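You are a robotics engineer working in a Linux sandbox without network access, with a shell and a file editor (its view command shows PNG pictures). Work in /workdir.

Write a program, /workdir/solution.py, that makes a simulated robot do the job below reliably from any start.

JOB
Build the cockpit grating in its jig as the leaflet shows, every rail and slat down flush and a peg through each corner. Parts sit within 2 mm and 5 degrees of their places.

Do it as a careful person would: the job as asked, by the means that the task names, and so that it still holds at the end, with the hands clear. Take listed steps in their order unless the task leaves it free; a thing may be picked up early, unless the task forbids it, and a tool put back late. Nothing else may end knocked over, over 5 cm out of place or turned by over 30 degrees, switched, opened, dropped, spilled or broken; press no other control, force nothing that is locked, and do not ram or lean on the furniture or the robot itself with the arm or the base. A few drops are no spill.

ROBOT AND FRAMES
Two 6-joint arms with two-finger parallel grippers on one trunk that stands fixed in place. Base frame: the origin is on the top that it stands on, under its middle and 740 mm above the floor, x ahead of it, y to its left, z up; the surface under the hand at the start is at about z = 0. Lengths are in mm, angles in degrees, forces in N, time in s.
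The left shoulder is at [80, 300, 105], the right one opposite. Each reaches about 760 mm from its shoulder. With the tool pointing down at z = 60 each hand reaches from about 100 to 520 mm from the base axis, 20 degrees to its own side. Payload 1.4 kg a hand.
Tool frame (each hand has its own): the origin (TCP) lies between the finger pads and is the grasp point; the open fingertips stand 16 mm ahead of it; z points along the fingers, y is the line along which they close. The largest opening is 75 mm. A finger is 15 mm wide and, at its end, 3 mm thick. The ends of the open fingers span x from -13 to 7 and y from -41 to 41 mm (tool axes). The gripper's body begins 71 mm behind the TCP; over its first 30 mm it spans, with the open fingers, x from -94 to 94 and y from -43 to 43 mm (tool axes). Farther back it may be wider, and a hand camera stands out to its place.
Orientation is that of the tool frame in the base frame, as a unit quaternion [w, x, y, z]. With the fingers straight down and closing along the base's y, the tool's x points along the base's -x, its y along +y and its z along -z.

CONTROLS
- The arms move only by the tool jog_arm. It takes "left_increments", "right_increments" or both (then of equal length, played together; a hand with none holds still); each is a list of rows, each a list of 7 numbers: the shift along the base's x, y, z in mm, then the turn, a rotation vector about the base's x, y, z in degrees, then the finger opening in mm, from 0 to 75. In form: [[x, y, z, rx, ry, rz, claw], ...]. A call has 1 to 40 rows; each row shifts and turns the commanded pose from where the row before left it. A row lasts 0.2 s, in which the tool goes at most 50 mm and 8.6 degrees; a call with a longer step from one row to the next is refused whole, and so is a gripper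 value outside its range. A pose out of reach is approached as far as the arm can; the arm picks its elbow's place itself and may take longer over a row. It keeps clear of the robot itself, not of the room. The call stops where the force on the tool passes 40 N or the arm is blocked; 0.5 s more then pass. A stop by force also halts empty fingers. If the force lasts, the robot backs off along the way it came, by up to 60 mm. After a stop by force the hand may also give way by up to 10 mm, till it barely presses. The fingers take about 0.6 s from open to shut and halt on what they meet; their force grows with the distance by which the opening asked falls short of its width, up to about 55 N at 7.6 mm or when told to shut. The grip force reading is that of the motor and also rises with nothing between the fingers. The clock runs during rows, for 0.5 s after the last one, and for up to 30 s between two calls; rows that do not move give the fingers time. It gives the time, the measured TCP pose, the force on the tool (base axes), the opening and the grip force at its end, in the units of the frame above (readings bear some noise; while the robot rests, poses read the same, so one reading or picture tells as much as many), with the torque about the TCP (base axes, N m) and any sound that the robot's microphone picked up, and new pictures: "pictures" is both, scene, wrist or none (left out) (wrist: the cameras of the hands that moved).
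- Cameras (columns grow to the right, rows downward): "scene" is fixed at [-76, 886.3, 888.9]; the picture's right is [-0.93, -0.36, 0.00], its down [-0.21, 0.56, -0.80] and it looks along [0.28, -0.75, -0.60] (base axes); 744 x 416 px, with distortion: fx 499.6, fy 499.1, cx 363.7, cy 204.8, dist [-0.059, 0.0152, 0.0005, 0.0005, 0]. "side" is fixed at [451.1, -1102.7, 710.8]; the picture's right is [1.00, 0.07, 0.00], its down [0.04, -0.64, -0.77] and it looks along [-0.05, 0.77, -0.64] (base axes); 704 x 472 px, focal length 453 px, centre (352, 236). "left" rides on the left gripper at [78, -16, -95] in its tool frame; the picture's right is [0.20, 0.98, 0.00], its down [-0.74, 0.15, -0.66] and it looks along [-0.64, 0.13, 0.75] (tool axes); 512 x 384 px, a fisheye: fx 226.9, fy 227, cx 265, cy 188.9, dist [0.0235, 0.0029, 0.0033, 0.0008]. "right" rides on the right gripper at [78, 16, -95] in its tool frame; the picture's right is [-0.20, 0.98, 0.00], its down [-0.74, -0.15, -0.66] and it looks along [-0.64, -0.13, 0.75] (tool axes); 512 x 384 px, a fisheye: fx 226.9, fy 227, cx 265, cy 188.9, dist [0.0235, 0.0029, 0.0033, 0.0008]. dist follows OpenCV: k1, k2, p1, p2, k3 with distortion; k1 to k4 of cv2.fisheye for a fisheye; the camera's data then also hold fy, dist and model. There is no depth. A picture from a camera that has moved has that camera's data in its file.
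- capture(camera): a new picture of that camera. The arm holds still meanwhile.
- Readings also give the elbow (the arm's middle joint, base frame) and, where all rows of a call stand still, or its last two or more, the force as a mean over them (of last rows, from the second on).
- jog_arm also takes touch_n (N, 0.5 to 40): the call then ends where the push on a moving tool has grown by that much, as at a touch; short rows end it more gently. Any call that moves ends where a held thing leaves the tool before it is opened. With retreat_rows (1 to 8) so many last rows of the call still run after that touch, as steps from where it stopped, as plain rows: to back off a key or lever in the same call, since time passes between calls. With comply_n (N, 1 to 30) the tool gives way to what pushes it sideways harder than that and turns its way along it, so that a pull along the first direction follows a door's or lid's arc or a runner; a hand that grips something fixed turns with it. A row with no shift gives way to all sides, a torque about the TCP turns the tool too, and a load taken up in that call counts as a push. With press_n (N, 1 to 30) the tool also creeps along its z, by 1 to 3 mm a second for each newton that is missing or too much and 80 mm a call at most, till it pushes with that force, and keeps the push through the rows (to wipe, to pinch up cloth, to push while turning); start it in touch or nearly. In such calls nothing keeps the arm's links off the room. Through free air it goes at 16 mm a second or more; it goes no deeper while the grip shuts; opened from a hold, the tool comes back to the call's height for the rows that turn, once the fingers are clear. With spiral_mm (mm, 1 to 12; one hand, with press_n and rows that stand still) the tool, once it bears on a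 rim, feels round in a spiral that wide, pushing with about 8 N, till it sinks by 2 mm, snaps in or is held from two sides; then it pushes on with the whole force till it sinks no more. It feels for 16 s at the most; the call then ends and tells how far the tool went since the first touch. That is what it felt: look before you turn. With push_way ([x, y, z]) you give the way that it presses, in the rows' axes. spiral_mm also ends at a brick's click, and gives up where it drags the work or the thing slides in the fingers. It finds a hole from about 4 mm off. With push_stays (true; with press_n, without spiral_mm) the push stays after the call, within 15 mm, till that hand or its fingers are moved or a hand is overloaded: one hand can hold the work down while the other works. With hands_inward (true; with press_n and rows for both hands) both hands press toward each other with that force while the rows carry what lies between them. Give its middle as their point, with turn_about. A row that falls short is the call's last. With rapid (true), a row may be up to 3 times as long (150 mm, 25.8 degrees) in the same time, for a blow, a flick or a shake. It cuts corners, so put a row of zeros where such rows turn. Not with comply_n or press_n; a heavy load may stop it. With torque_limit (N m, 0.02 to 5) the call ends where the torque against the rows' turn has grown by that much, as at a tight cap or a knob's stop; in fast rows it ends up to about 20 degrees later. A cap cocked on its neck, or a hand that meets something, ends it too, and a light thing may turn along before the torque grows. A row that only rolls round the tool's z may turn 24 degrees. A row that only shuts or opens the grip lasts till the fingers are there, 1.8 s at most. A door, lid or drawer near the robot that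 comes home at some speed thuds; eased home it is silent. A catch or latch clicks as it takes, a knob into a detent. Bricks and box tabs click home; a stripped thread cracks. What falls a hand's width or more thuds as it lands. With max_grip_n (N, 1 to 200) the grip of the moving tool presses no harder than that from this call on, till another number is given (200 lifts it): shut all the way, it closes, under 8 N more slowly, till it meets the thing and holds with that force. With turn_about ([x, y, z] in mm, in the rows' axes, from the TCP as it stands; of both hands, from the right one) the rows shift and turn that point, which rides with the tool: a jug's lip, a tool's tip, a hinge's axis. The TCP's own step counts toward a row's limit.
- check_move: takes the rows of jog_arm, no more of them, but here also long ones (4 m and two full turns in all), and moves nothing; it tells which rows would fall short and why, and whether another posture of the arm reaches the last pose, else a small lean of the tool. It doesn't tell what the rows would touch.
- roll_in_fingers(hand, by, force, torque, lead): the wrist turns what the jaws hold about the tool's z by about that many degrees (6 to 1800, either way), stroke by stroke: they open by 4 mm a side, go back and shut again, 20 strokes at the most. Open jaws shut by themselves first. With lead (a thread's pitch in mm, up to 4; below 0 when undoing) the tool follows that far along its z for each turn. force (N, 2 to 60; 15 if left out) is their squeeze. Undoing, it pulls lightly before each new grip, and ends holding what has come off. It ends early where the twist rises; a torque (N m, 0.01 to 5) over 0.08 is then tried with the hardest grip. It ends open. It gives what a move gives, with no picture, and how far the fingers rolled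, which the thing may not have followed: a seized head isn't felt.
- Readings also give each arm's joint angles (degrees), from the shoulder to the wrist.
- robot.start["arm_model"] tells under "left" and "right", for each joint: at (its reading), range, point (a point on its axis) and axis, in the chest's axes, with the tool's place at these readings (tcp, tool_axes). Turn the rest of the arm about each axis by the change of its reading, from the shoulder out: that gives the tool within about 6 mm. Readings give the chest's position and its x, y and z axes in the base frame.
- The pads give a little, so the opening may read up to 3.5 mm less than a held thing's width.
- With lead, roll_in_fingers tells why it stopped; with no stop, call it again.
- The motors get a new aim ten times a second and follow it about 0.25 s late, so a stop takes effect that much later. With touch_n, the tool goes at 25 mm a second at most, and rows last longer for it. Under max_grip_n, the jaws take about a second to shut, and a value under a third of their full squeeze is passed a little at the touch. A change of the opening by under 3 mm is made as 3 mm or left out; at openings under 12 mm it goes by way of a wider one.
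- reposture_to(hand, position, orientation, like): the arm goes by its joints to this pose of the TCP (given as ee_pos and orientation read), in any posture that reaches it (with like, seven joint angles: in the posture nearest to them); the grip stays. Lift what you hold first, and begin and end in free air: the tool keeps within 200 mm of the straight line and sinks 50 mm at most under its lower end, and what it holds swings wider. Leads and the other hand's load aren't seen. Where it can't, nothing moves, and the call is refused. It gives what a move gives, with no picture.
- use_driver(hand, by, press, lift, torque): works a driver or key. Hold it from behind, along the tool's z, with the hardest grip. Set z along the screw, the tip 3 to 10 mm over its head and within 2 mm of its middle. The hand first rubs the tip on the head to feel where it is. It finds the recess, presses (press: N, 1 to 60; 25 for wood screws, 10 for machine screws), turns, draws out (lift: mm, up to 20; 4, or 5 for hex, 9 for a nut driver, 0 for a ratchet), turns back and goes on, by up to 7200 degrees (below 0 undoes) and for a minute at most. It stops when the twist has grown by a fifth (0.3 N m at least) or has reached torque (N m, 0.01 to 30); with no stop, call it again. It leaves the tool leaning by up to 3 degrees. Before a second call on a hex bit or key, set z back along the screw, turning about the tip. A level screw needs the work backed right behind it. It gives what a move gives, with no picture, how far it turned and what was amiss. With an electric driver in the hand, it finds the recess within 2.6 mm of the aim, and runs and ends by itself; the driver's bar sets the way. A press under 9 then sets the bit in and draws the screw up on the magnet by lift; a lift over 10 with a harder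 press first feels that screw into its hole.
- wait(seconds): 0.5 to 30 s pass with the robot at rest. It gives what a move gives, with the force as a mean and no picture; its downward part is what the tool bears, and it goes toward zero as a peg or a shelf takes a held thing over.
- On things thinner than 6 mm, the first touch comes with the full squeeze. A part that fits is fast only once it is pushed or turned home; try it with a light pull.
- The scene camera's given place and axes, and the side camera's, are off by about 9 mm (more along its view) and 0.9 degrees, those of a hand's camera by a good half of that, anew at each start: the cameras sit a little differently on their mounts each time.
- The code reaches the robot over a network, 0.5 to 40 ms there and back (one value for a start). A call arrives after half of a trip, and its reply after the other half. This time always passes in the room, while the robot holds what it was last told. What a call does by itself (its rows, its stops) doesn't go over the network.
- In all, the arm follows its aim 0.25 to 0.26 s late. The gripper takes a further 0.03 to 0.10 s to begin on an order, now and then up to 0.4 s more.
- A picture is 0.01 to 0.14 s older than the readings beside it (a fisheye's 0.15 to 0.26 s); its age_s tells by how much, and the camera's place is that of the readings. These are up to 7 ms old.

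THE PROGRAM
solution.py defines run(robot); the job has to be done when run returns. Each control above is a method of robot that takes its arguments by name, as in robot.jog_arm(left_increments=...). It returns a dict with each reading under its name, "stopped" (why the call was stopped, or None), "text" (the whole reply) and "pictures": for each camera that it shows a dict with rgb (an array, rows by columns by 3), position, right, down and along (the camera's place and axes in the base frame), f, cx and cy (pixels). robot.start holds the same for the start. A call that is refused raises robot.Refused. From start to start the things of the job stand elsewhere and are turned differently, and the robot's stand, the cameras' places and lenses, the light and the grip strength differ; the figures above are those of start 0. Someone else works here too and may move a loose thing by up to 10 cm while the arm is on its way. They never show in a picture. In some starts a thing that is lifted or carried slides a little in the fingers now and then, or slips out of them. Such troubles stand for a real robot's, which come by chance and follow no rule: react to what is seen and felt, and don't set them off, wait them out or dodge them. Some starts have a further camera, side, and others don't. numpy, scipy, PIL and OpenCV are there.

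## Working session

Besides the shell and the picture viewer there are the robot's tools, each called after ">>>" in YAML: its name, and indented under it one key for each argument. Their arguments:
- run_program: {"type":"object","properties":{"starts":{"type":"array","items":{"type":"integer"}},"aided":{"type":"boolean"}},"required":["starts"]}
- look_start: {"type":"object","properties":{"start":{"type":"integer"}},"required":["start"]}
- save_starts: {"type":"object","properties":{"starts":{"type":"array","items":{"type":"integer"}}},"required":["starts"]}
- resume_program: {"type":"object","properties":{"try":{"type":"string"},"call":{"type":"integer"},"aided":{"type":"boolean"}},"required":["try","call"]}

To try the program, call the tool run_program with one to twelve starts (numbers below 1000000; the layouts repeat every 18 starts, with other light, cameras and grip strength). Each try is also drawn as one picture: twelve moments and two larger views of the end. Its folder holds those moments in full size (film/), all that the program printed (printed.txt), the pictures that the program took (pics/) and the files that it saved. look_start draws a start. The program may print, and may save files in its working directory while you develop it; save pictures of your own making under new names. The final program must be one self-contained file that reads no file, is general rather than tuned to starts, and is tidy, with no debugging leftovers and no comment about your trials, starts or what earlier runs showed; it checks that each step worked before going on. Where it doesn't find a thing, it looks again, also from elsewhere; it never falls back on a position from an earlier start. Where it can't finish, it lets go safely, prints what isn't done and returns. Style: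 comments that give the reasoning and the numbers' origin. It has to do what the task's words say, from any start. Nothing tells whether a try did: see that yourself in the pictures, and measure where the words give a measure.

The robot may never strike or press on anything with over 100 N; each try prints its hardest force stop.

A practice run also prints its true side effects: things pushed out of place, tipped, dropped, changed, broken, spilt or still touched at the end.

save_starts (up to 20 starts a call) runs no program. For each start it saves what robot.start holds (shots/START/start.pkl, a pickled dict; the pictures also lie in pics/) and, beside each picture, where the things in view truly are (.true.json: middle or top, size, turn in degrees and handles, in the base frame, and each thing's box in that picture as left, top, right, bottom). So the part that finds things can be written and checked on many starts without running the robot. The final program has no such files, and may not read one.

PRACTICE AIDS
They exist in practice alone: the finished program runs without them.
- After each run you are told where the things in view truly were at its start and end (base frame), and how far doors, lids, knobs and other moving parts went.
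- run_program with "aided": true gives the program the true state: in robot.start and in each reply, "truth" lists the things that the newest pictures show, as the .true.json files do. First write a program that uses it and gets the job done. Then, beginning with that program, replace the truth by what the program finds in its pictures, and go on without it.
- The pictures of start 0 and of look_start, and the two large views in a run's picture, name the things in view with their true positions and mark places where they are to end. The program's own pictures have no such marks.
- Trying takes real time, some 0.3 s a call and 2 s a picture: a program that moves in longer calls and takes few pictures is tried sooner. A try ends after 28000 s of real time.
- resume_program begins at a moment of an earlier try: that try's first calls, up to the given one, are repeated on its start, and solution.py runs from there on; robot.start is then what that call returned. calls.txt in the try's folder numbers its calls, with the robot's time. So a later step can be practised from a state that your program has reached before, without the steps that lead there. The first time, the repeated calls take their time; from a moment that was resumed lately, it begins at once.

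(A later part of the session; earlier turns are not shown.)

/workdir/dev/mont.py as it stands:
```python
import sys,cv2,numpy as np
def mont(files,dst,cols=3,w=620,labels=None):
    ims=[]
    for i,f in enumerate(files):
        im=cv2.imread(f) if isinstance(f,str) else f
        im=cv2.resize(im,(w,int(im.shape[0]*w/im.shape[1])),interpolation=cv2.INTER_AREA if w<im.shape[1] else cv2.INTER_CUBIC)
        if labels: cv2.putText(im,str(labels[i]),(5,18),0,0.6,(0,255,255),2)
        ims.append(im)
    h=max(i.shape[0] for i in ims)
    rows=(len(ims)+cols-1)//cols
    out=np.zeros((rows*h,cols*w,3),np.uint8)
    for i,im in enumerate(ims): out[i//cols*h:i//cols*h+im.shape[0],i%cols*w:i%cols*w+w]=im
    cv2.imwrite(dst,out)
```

```bash
cd /workdir && cat dev/x_base.py dev/mock.py dev/layouts.py dev/x9.py
```

```text
import pickle,time
np.set_printoptions(precision=2,suppress=True,linewidth=220)
def P(*a):
    with open('out.txt','a') as f: print(*a,file=f)
class Counter:
    def __init__(s,robot,n=0): s.r=robot;s.n=n;s.start=robot.start;s.Refused=robot.Refused;s.truth=robot.start.get('truth')
    def __getattr__(s,k):
        f=getattr(s.r,k)
        def g(**kw):
            o=f(**kw);s.n+=1
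            if o.get('truth'): s.truth=o['truth']
            return o
        return g
def ori(yaw=0,pitch=0,roll=0): return rot_z(yaw*DEG)@rot_y(-pitch*DEG)@rot_x(roll*DEG)@DOWN
def show(T): 
    return '[%.2f %.2f %.2f | %.2f %.2f %.2f]'%(*T[:3,3],*(rot_vector(T[:3,:3])/DEG))
def overlay(view,s=2):
    m=view.edges
    im=cv2.resize(view.rgb[:,:,::-1],None,fx=s,fy=s,interpolation=cv2.INTER_CUBIC)
    if m is not None:
        for (u,v),w,e in zip(m.uv,m.weight,m.telling):
            cv2.circle(im,(int((u+.5)*s*8-4),int((v+.5)*s*8-4)),8,(0,255,0) if w>.3 else (0,0,255) if e else (255,0,0),-1,cv2.LINE_AA,3)
    return im
class X:
    def __init__(s,robot):
        s.robot=Counter(robot);s.scene=Scene()
        if 'right_grip_width' not in robot.start: s.robot.start=pickle.load(open('/workdir/shots/0/start.pkl','rb'))
        s.arms={h:Arm(s.robot,s.scene.calibrations[h]) for h in HANDS}
        s.a=s.arms['right']
    def save(s):
        r=s.robot;s.n=r.n;s.robot=None
        for a in s.arms.values(): a.robot=None
        pickle.dump((s.n,s.scene.__dict__['P'],{h:c.values for h,c in s.scene.calibrations.items()},
            [(t.kind,t.T) for t in s.scene.things],
            {h:(a.q,a.aim,a.way,a.claw,(a.held.kind if a.held else None),a.grasp,a.grasp_doubt,{k:v for k,v in a.reply.items() if k!='pictures'}) for h,a in s.arms.items()}),open(f'state_{r.n}.pkl','wb'))
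        s.robot=r
        for a in s.arms.values(): a.robot=r
        P('SAVED at call',r.n,'t',s.a.reply['time_s'])
    def load(s,f):
        n,PP,cal,things,arms=pickle.load(open('/workdir/runs/'+f,'rb'))
        s.robot.n=n;s.scene.P=PP
        for h in HANDS:
            s.scene.calibrations[h].values=cal[h];a=s.arms[h]
            a.q,a.aim,a.way,a.claw,k,a.grasp,a.grasp_doubt,a.reply=arms[h]
            a.held=Thing(k,np.eye(4)) if k else None
        s.scene.things=[Thing(k,T) for k,T in things]
        s.jig=s.scene.of_kind(JIG)[0]
        if 'MOCK' in globals():
            MOCK.things=[Thing(k,T) for k,T in things]
            for h,a in s.arms.items():
                MOCK.q[h]=a.q.copy();MOCK.cmd[h]=forward(h,a.aim);MOCK.cal[h].values=cal[h].copy();MOCK.open[h]=a.opening
                if a.held: t=Thing(a.held.kind,a.calibration.camera(a.q,a.way)@a.grasp);MOCK.things.append(t);MOCK.held[h]=(t,a.calibration.mount()@a.grasp)
    def go(s,T,claw=None,stride=40,settle=0,line=False):
        a=s.a;q=a.calibration.joints(T,a.way)
        assert q is not None,show(T)
        pts=[q]
        if line:
            T0=a.tool;pts=[a.calibration.joints(blend(T0,T,k/4),a.way) for k in (1,2,3,4)]
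        ok=a.play(a.rows_along(pts,stride),claw)
        if not ok: P('STOP',a.reply['text'])
        a.settle(q,settle)
    def look(s,reaches=(5,2.5),targets=None,tag=''):
        a=s.a;pic=a.picture();t=time.process_time()
        v=s.scene.observe(a,pic,reaches,targets)
        d=twist_between(a.calibration.camera(a.q,a.way),v.T,v.eye)
        P('look',s.robot.n,tag,'%.2fs'%(time.process_time()-t),'resid',d[:3]/DEG,d[3:],[(t.kind[:7],'%.2f/%d'%v.edges.agreement(t)) for t in v.edges.things if v.edges.agreement(t)[1]>8] if v.edges else None)
        cv2.imwrite(f'o{s.robot.n:03d}.jpg',overlay(v))
        return v
    def near(s,kind,x,y): return min(s.scene.of_kind(kind),key=lambda t:np.hypot(*(t.centre[:2]-[x,y])))
    def grip_pose(s,thing,along,back=False,pitch=0,tip=2.5):
        # tool pose relative to the thing; camera on the thing's -x side unless back
        R=rot_z(np.pi*back)@ori(0,pitch)
        return pose(R,np.array([along,0,tip])-R@[4,0,18.3])
    def pick(s,thing,G,gap=16):
        a=s.a;w=2*thing.shape.hi[1]
        def goal(): return (thing.T if thing.kind!=PEG else shift(*thing.T[:3,3]))@G
        s.go(raised(a,goal(),70),w+gap);s.look()
        s.go(shift(0,0,28)@goal(),stride=20,settle=2);s.look()
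        s.go(goal(),stride=12,settle=3,line=True)
        P('at grasp',show(inverse(goal())@a.tool))
        a.play([a.aim],0);a.play([a.aim])
        P('gripped',a.opening,a.reply[a.hand+'_finger_force'],show(inverse(goal())@a.tool))
        g=inverse(a.tool)@thing.T;c=apply(g,thing.middle)
        if thing.kind!=PEG:
            y=g[:3,1]*np.sign(g[1,1]);g=motion(np.r_[np.cross(y,[0,1,0]),0,0,0],c-g[:3,0]*(c@g[:3,0]))@g
        g[1,3]-=apply(g,thing.middle)[1]
        a.held=thing;s.scene.remove(thing);a.grasp=inverse(a.calibration.mount())@g;a.grasp_doubt=np.diag(spread(.5,.7)**2)
        P('grasp guess',show(inverse(g)@inverse(G)))
        s.go(raised(a,a.tool,25),stride=15);s.go(raised(a,a.tool,30),stride=20)
        s.look();P('grasp seen ',show(inverse(a.calibration.mount()@a.grasp)@inverse(G)),np.sqrt(np.diag(a.grasp_doubt))/spread(1,1))
    def part(s): return s.resid@s.a.calibration.camera(s.a.q,s.a.way)@s.a.grasp
    resid=np.eye(4)
    def joints_for(s,T):
        a=s.a;return a.calibration.joints(inverse(s.resid)@T@inverse(a.grasp)@inverse(a.calibration.mount()),a.way)
    def carry(s,T,stride=40,settle=0):
        q=s.joints_for(T);assert q is not None
        s.a.play(s.a.rows_along([q],stride));s.a.settle(q,settle)
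    def see(s,seat,tag='seen'):
        a=s.a;v=s.look();s.resid=v.T@inverse(a.calibration.camera(a.q,a.way))
        P('   ',tag,show(inverse(s.jig.T@seat)@a.held.T),'grasp',show(a.calibration.mount()@a.grasp@inverse(pose(DOWN))))
    def servo(s,seat,off,n=3):
        for i in range(n):
            s.see(seat)
            e=twist_between(s.a.held.T,s.jig.T@seat@off,s.a.held.centre)
            if max(np.abs(e[3:5]).max(),130*abs(e[2]),60*np.abs(e[:2]).max())<.35: break
            s.a.settle(s.joints_for(s.jig.T@seat@off),4,.3)
    def report(s,seat,tag):
        o=s.a.reply;P('  ',s.robot.n,tag,show(inverse(s.jig.T@seat)@s.part()),(s.a.aim-s.a.q)/DEG,o.get(s.a.hand+'_mean force'),o['stopped'] or '')
    def release(s,gap=12,lift=45):
        a=s.a;t=a.held;t.T=s.part();a.play([a.aim],2*t.shape.hi[1]+gap);a.held=None
        s.scene.add(t,spread(1.5,2));s.resid=np.eye(4);s.go(raised(a,a.tool,20),stride=15);s.go(raised(a,a.tool,lift-20),stride=15)
        return t
    def tell(s,t,seat):
        s.look();P('RESULT',t.kind,show(inverse(s.jig.T@seat)@t.T),s.scene.doubt(t)/spread(1,1))
        c=min([k for k in s.robot.truth if k['name']==t.kind],key=lambda k:np.linalg.norm(k['centre']-t.centre));P('  truth',c['centre'],c['yaw'],c['tilt'],c['foot_top_z'])
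def seat_of(x,y,yaw): return pose(rot_z(yaw*DEG),(x,y,BOARD_TOP))
def D(dx=0,dy=0,dz=0,rx=0,ry=0,rz=0): return pose(rot_about(np.array([rx,ry,rz])*DEG),(dx,dy,dz))
def probe(x,seat,hover,offs,low=-6):
    a=x.a
    for off in offs:
        S=x.jig.T@seat@off
        x.carry(S@shift(0,0,hover+6),stride=10);x.carry(S@shift(0,0,hover),stride=5,settle=4)
        h=inverse(x.jig.T@seat)@x.part();lag=a.aim-x.joints_for(S@shift(0,0,hover))
        a.play([x.joints_for(S@shift(0,0,z))+lag for z in np.linspace(hover,low,9)]+[x.joints_for(S@shift(0,0,low))+lag]*2)
        P('probe',show(h),'->',show(inverse(x.jig.T@seat)@x.part()),a.reply[a.hand+'_mean force'])
def track(x,seat,offs,rows=3,lag=0):
    """play a polyline of offsets from the seat; rows per segment"""
    a=x.a;S=x.jig.T@seat;qs=[a.aim]+[x.joints_for(S@o)+lag for o in offs];aims=[]
    for q0,q1 in zip(qs,qs[1:]): aims+=list(np.linspace(q0,q1,rows+1)[1:])
    a.play(aims+[aims[-1]]*2)
def hover(x,seat,off):
    S=x.jig.T@seat
    x.carry(S@shift(0,0,8)@off,stride=10);x.carry(S@off,stride=5,settle=3)
    x.see(seat,'hover');return x.resid
def keys(x,seat,frames,lag,tail=2):
    a=x.a;S=x.jig.T@seat;aims=[];q0=a.aim
    for off,F,n in frames:
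        q=x.joints_for(S@off);q1=q+lag+a.strain(q,(S@off)[:3,3],S[:3,:3]@F)
        aims+=list(np.linspace(q0,q1,n+1)[1:]);q0=q1
    a.play(aims+[q0]*tail)
FIT={LONG_RAIL:(6.4,6.4,3,3,7,1),SHORT_RAIL:(10,6.4,3,4,0,1.5),BEARER:(20,10,3,5,8,1.5),SLAT:(20,10,3,5,8,4)}
def insert(x,seat,sx,sy,verbose=True,err=np.eye(4),N=4,F=6):
    a=x.a;t=a.held;z1,z2,bx,by,roll,pitch=FIT[t.kind];bx*=sx;by*=sy;roll*=sy;pitch*=-sx
    rise=t.shape.hi[0]*np.sin(abs(pitch)*DEG)+t.shape.hi[1]*np.sin(abs(roll)*DEG)
    top=D(bx,by,z1+rise+3,roll,pitch);S=x.jig.T@seat
    x.resid=np.eye(4);x.carry(S@shift(0,0,12)@top,stride=25);x.see(seat,'above');x.carry(S@err@top,stride=6,settle=3)
    lag=a.aim-x.joints_for(S@err@top);r=x.resid
    if verbose: x.see(seat,'hover')
    stages=[[(D(bx,by,z1,roll,pitch),(0,0,-N),5)],
            [(D(0,by,z1-2,roll,pitch),(-F*sx,0,-N),4),(D(0,by,z2+1,roll,0),(-F*sx*.6,0,-N),4)],
            [(D(0,0,z2,roll,0),(0,-F*sy,-N),4),(D(0,0,z2-3,0,0),(0,-F*sy,-N),4),(D(0,0,0),(0,-F*sy*.4,-N-2),3)],
            [(D(),(4*np.cos(k*np.pi/2),4*np.sin(k*np.pi/2),-9),2) for k in range(5)]+[(D(),(0,0,-8),1)]]
    if not verbose: stages=[sum(stages,[])]
    for k,st in enumerate(stages):
        x.resid=r;keys(x,err@seat if False else seat@err,st,lag);x.report(seat,k);x.see(seat,f'stage{k}')
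    x.resid=r;keys(x,seat,[(D(),(0,0,-1),2)],lag,0)
    return (inverse(S)@t.T)[2,3]<1.5
def raised(a,T,h):
    u=unit(np.cross(T[:3,3]-ARM_BASE[a.hand],[0,0,1]))
    for k in range(0,40,2):
        N=shift(0,0,h)@motion(np.r_[u*k*DEG,0,0,0],T[:3,3])@T
        if a.calibration.joints(N,a.way,3*DEG) is not None: return N
def lift(x,h=45): x.go(raised(x.a,x.a.tool,h),stride=12)
def creep(a,q,rows=2):
    aim=q+(a.aim-a.q);a.play(list(np.linspace(a.aim,aim,rows+1)[1:])+[aim])
def approach(x,seat,top,verbose=True):
    a=x.a;S=x.jig.T@seat
    x.resid=np.eye(4);x.carry(S@shift(0,0,20)@top,stride=25);creep(a,x.joints_for(S@shift(0,0,12)@top));x.see(seat,'above')
    for z in (8,4,0): creep(a,x.joints_for(S@shift(0,0,z)@top));x.report(seat,'creep')
    return a.aim-a.q,x.resid
def insert_peg(x,seat,yaw,tilt=13,b=3.5,N=4,F=4):
    a=x.a;t=a.held;seat=seat@D(rz=yaw)
    # keep the peg's own turn as it is held
    g=a.calibration.mount()@a.grasp;a.grasp=a.grasp@pose(rot_z(np.arctan2(-g[0,1],-g[0,0])))
    s=np.sign(tilt)
    lag,r=approach(x,seat,D(-b*s,0,25,0,tilt));x.see(seat,'hover')
    stages=[[(D(-b*s,0,20,0,tilt),(0,0,0),2),(D(-b*s,0,19.5,0,tilt),(0,0,-N),3)],
            [(D(0,0,19,0,tilt),(F*s,0,-N),4)],[(D(0,0,16),(F*s*.7,0,-N),5),(D(0,0,10),(0,0,-N),3)],
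            [(D(0,0,6),(4*np.cos(k*np.pi/3),4*np.sin(k*np.pi/3),-5),2) for k in range(8)]+[(D(),(0,0,-6),2)],[(D(),(0,0,-20),4)]]
    for k,st in enumerate(stages):
        x.resid=r;keys(x,seat,st,lag);x.report(seat,k);x.see(seat,f'stage{k}')
    x.resid=r;keys(x,seat,[(inverse(x.jig.T@seat)@t.T,(0,0,-1),3)],lag,0)
    return (inverse(x.jig.T@seat)@t.T)[2,3]<1.5
"""Offline stand-in for the robot: kinematics with friction, crude grasping, ray-cast pictures. Only for catching logic errors."""
import sys,os,pickle,numpy as np,cv2,json,time
sys.path.insert(0,'/workdir/dev')
import layouts
G={}
exec(compile(open('/workdir/solution.py').read(),'solution.py','exec'),G)
globals().update({k:v for k,v in G.items() if not k.startswith('__')})
from scipy.spatial.transform import Rotation as Rot
class Mock:
    class Refused(Exception): pass
    def __init__(s,n,seed=0,aided=False):
        s.rng=rng=np.random.default_rng(seed+n);s.st=pickle.load(open(f'/workdir/shots/{n%18}/start.pkl','rb'));s.aided=aided
        s.things=[Thing(t['name'],pose(rot_z(t['yaw']*DEG),(*t['centre'][:2],t['foot_top_z'][0]))) for t in layouts.truth(n%18)]
        fx=json.load(open('/workdir/dev/fixed.json')).get(str(n%18),{}) if os.path.exists('/workdir/dev/fixed.json') else {JIG:[395,-190,0]}
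        for k,(x,y,a) in fx.items(): s.things.append(Thing(k,pose(rot_z(a*DEG),(x,y,0))))
        s.cal={h:Calibration(h) for h in HANDS}
        for c in s.cal.values(): c.values=rng.normal(size=27)*Calibration.SPREAD*.6
        s.q={h:read_joints(s.st,h) for h in HANDS};s.cmd={h:forward(h,s.q[h]) for h in HANDS};s.way={h:np.zeros(6) for h in HANDS}
        s.open={h:75. for h in HANDS};s.held={h:None for h in HANDS};s.t=0;s.calls=0;s.pics=0;s.warn=set()
        s.start=s.reply();s.start['pictures']=dict(s.st['pictures'])
        for h in HANDS: s.start['pictures'][h]=s.render(h)
    def tool(s,h): return s.cal[h].tool(s.q[h],s.way[h])
    def reply(s,text=''):
        o={'stopped':None,'text':text,'time_s':round(s.t,1),'pictures':{}}
        for h in HANDS:
            q=s.q[h];T=forward(h,q);x,y,z,w=Rot.from_matrix(T[:3,:3]).as_quat()
            a=q/DEG*READ_SIGN[h]+[0,0,90,90,90,0]
            o.update({h+'_ee_pos':list(T[:3,3].round(1)),h+'_orientation':list(np.round([w,x,y,z],3)),h+'_joint angles':list(np.insert(a,2,0).round(1)),
                      h+'_grip_width':round(s.open[h],1),h+'_contact_force':[0,0,0],h+'_mean force':[0,0,0],h+'_moment':[0,0,0],h+'_finger_force':50. if s.held[h] else 0.})
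        if s.aided: o['truth']=[{'name':t.kind,'centre':list(t.centre.round()),'yaw':round(heading(t.T)/DEG),'tilt':0,'foot_top_z':[t.T[2,3],0]} for t in s.things if t.kind in (*BARS,PEG)]
        return o
    def render(s,name):
        p=dict(s.st['pictures'][name]);lens=Lens(p);H,W=p['rgb'].shape[:2]
        T=s.cal[name].camera(s.q[name],s.way[name]) if name in HANDS else pose(np.array([p['right'],p['down'],p['along']]).T,p['position'])
        v,u=np.indices((H,W));rays=lens.rays(np.stack([u,v],-1).reshape(-1,2)+s.rng.uniform(-.3,.3,(H*W,2)))@T[:3,:3].T
        im=PALETTE[cast(s.things,T[:3,3],rays)[1]].reshape(H,W,3).astype(np.float32)
        if name in HANDS: im[cv2.erode(gripper_mask(lens,s.cal[name].mount(),s.open[name],(H,W)).astype(np.uint8),np.ones((3,3)))>0]=30
        p['rgb']=(cv2.GaussianBlur(im,(0,0),.9)+s.rng.normal(size=im.shape)*1.5).clip(0,255).astype(np.uint8);s.pics+=1
        return p
    def capture(s,camera):
        s.calls+=1;return {'pictures':{camera:s.render(camera)},'text':'','stopped':None,**({'truth':s.reply()['truth']} if s.aided else {})}
    def wait(s,seconds): s.calls+=1;s.t+=seconds;return s.reply()
    def low(s,h,q):
        T=s.cal[h].tool(q,s.way[h]);pts=apply(T,[[0,s.open[h]/2+1,16],[0,-s.open[h]/2-1,16]]);d=pts[:,2].min()
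        jig=[t for t in s.things if t.kind==JIG][0]
        if s.held[h]:
            t,g=s.held[h];c=apply(T@g,t.middle);b=apply(T@g,t.shape.skin())[:,2].min()
            d=min(d,b-(BOARD_TOP if jig.distance(np.array([[*c[:2],5]]))[0]<0 else 0))
        elif s.open[h]<10:
            p=pts.mean(0)
            for t in s.things:
                if t.kind!=LEAFLET and t.distance(p[None])[0]<0: d=min(d,p[2]-t.T[2,3]-t.shape.hi[2])
        return d
    def jog_arm(s,left_increments=None,right_increments=None,pictures=None,**kw):
        s.calls+=1;text=''
        for h,rows in (('left',left_increments),('right',right_increments)):
            if rows is None: continue
            json.dumps(rows);assert 1<=len(rows)<=40
            for r in rows:
                if np.linalg.norm(r[:3])>50 or np.linalg.norm(r[3:6])>8.6 or not 0<=r[6]<=75: raise s.Refused(str(r))
            for r in rows:
                s.t+=.2;C=s.cmd[h]=pose(rot_about(np.array(r[3:6])*DEG)@s.cmd[h][:3,:3],s.cmd[h][:3,3]+r[:3])
                aim=solve_joints(h,C)
                if np.isnan(aim).any() or (aim<JOINT_MIN-.03).any() or (aim>JOINT_MAX+.03).any():
                    text='hand out of reach';print('MOCK out of reach',None if aim is None else aim/DEG);s.cmd[h]=forward(h,s.q[h]);break
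                f=np.array([.3,.9,.7,.6,.4,.45])*DEG*s.rng.uniform(.85,1.15,6);q=np.clip(s.q[h],aim-f,aim+f)
                d=s.low(h,q)
                if d<0:
                    q2=solve_joints(h,shift(0,0,-d)@forward(h,q));q=q if q2 is None else q2
                s.way[h]=np.clip(s.way[h]+(q-s.q[h])/(.12*DEG),-1,1);s.q[h]=q;T=s.tool(h)
                if s.held[h]:
                    t,g=s.held[h];t.T=T@g
                    if r[6]>s.open[h]+1: s.held[h]=None;s.drop(t)
                if not s.held[h]:
                    for t in s.things:
                        if t.kind in (*BARS,PEG) and r[6]<s.open[h]:
                            w=t.shape.hi[1]*2;ys=np.linspace(-s.open[h]/2,s.open[h]/2,20)
                            if r[6]<w<s.open[h] and (t.distance(apply(T,np.c_[0*ys,ys,0*ys+12]))<2).any():
                                g=inverse(T)@t.T;c=apply(g,t.middle)
                                if t.kind!=PEG:
                                    y=g[:3,1]*np.sign(g[1,1]);at=c-g[:3,0]*(c@g[:3,0]);g=motion(np.r_[np.cross(y,[0,1,0]),0,0,0],at)@g
                                g[1,3]-=apply(g,t.middle)[1];s.held[h]=(t,g);s.open[h]=w-1.;break
                    else: s.open[h]=r[6]
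                for t in s.things:
                    if not(s.held[h] and s.held[h][0] is t):
                        pts=apply(T,[[x,y*(s.open[h]/2+th),z] for z,x0,x1,th in FINGER[1:] for x in (x0,x1) for y in (1,-1)]+[[78,0,-95]])
                        if t.distance(pts).min()<-1.5 and (s.calls,t.kind) not in s.warn: s.warn.add((s.calls,t.kind));print('MOCK hit',s.calls,h,t.kind,t.centre.round())
        s.t+=.5;o=s.reply(text)
        if pictures: o['pictures']={h:s.render(h) for h,r in (('left',left_increments),('right',right_increments)) if r}
        return o
    def drop(s,t):
        jig=[k for k in s.things if k.kind==JIG][0];c=t.centre
        z=BOARD_TOP if jig.distance(np.array([[*c[:2],5]]))[0]<0 else 0
        t.T=pose(rot_z(heading(t.T)),(*c[:2],z))
        if z and 'SEATS' in G:
            S=min([jig.T@T@pose(rot_z(a)) for k,T in G['SEATS'] if k==t.kind for a in (0,np.pi)],key=lambda S:np.abs(S-t.T).sum())
            if np.linalg.norm(S[:3,3]-t.T[:3,3])<4: t.T=S
if __name__=='__main__':
    os.makedirs('/workdir/dev/mockrun',exist_ok=True);os.chdir('/workdir/dev/mockrun');os.system('rm -f *')
    m=Mock(int(sys.argv[1]),aided='aided' in sys.argv);t=time.time();G['MOCK']=m
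    G['run'](m);print('mock done: calls',m.calls,'pics',m.pics,'sim s',round(m.t),'real',round(time.time()-t))
import json,glob,cv2,numpy as np,pickle,sys
sys.path.insert(0,'/workdir/dev')
from mont import mont
def truth(n):
    out={}
    for f in glob.glob(f'/workdir/shots/{n}/pics/*.true.json'):
        for t in json.load(open(f))['things']:
            out[(t['name'],tuple(t['centre']))]=t
    return list(out.values())
if __name__=='__main__':
    ims=[]
    for n in range(18):
        s=0.42
        im=np.full((int(900*s),int(1500*s),3),255,np.uint8)
        P=lambda x,y:(int((650-y)*s),int((850-x)*s))
        for b in (300,-300):
            cv2.circle(im,P(60,b),int(50*s),(0,0,0),1);cv2.circle(im,P(60,b),int(510*s),(200,200,200),1);cv2.circle(im,P(60,b),int(650*s),(220,220,255),1)
        T=truth(n)
        for t in T:
            c=t['centre'];a=np.radians(t['yaw']);u=np.array([np.cos(a),np.sin(a)]);v=np.array([-u[1],u[0]])
            L,W=t['size'][0]/2,t['size'][1]/2
            pts=np.array([P(*(np.array(c[:2])+i*L*u+j*W*v)) for i,j in ((1,1),(1,-1),(-1,-1),(-1,1))])
            col={'long rail':(0,0,200),'short rail':(0,140,255),'corner peg':(200,0,200),'long bearer':(0,150,0),'cross slat':(200,100,0)}.get(t['name'],(0,0,0))
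            cv2.fillPoly(im,[pts],col)
            if 'rail' in t['name']: cv2.circle(im,P(*(np.array(c[:2])+22*v)),2,(0,0,0),-1)
        st=pickle.load(open(f'/workdir/shots/{n}/start.pkl','rb'))
        for h in ('left','right'): cv2.drawMarker(im,P(*st[h+'_ee_pos'][:2]),(0,0,0),markerSize=8)
        cv2.putText(im,f'{n} ({len(T)})',(5,18),0,0.6,(0,0,0),2)
        ims.append(im)
    mont(ims,'/workdir/dev/layouts.png',3,630)
def drag(x,t,off,spin,N,dist,along=0):
    a=x.a
    def path():
        c=apply(t.T,[along,0,20]);u=unit((c-ARM_BASE['right'])*[1,1,0]);n=t.T[:3,1]*np.sign(t.T[:3,1]@u)
        return c+n*off,n,np.arctan2(u[1],u[0])
    def q(p):
        for tilt in np.arange(30,75,.5):
            R=rot_z(az)@rot_y(-tilt*DEG)@rot_z(spin*DEG)@DOWN
            s=a.calibration.joints(pose(R,p-R@[4,0,18.3]),a.way)
            if s is not None: q.tilt=tilt;return s
    p,n,az=path();a.play(a.rows_along([q(p+[0,0,60]-n*40)],40));x.look((20,12,7,4,2))
    p,n,az=path();a.play(a.rows_along([q(p+[0,0,20])],15));a.settle(q(p+[0,0,20]),2);x.look((8,4,2))
    p,n,az=path()
    for z in (12,5,-2): creep(a,q(p+[0,0,z]))
    lag=a.aim-a.q;p=p-[0,0,6]
    P('before',apply(inverse(t.T)@a.tool,[4,0,18.3]),q.tilt,lag/DEG)
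    def aim(p,F,k=1): return q(p)+k*lag+a.strain(q(p),p,F)
    a.play(list(np.linspace(a.aim,aim(p,[0,0,-N]),5)[1:])+[aim(p,[0,0,-N])])
    P('pressed',apply(inverse(t.T)@a.tool,[4,0,18.3]),a.reply['right_contact_force']);a.picture()
    a.play([aim(p-n*d,[0,0,-N],max(0,1-d/30)) for d in np.linspace(0,dist,int(dist/4))]+[aim(p-n*dist,[0,0,-N],0)]*2)
    tip=apply(a.tool,[4,0,18.3]);P('dragged',tip-p,a.reply.get('right_mean force'),q.tilt)
    a.picture()
    a.play(a.rows_along([q(tip+[0,0,50]+n*10)],12))
    c=min([k for k in a.robot.capture(camera='right')['truth'] if k['name']==t.kind],key=lambda k:np.linalg.norm(k['centre']-t.centre));P('  was',t.centre,heading(t.T)/DEG,'truth',c['centre'],c['yaw'],c['tilt'],c['foot_top_z'])
    t.T=pose(rot_z(c['yaw']*DEG),(*c['centre'][:2],0));x.scene.loosen(t,spread([.1,.1,2],[2,2,.1]))
def run(robot):
    x=X(robot);x.load('015_start0/state_300.pkl');a=x.a
    lift(x,60);a.play([a.aim],0)
    a.play(a.rows_along([np.array([-40,25,-15,-50,0,0])*DEG],45,8*DEG))
    t=x.near(SLAT,753,-488);s=-np.sign(t.T[1,0])
    drag(x,t,26,90,2,70,25*s)
    drag(x,t,26,60,1,60,25*s)
    a.play(a.rows_along([np.array([-40,25,-15,-50,0,0])*DEG],45,8*DEG))
    t=x.near(SLAT,440,-700)
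    drag(x,t,22,0,1,80)
```

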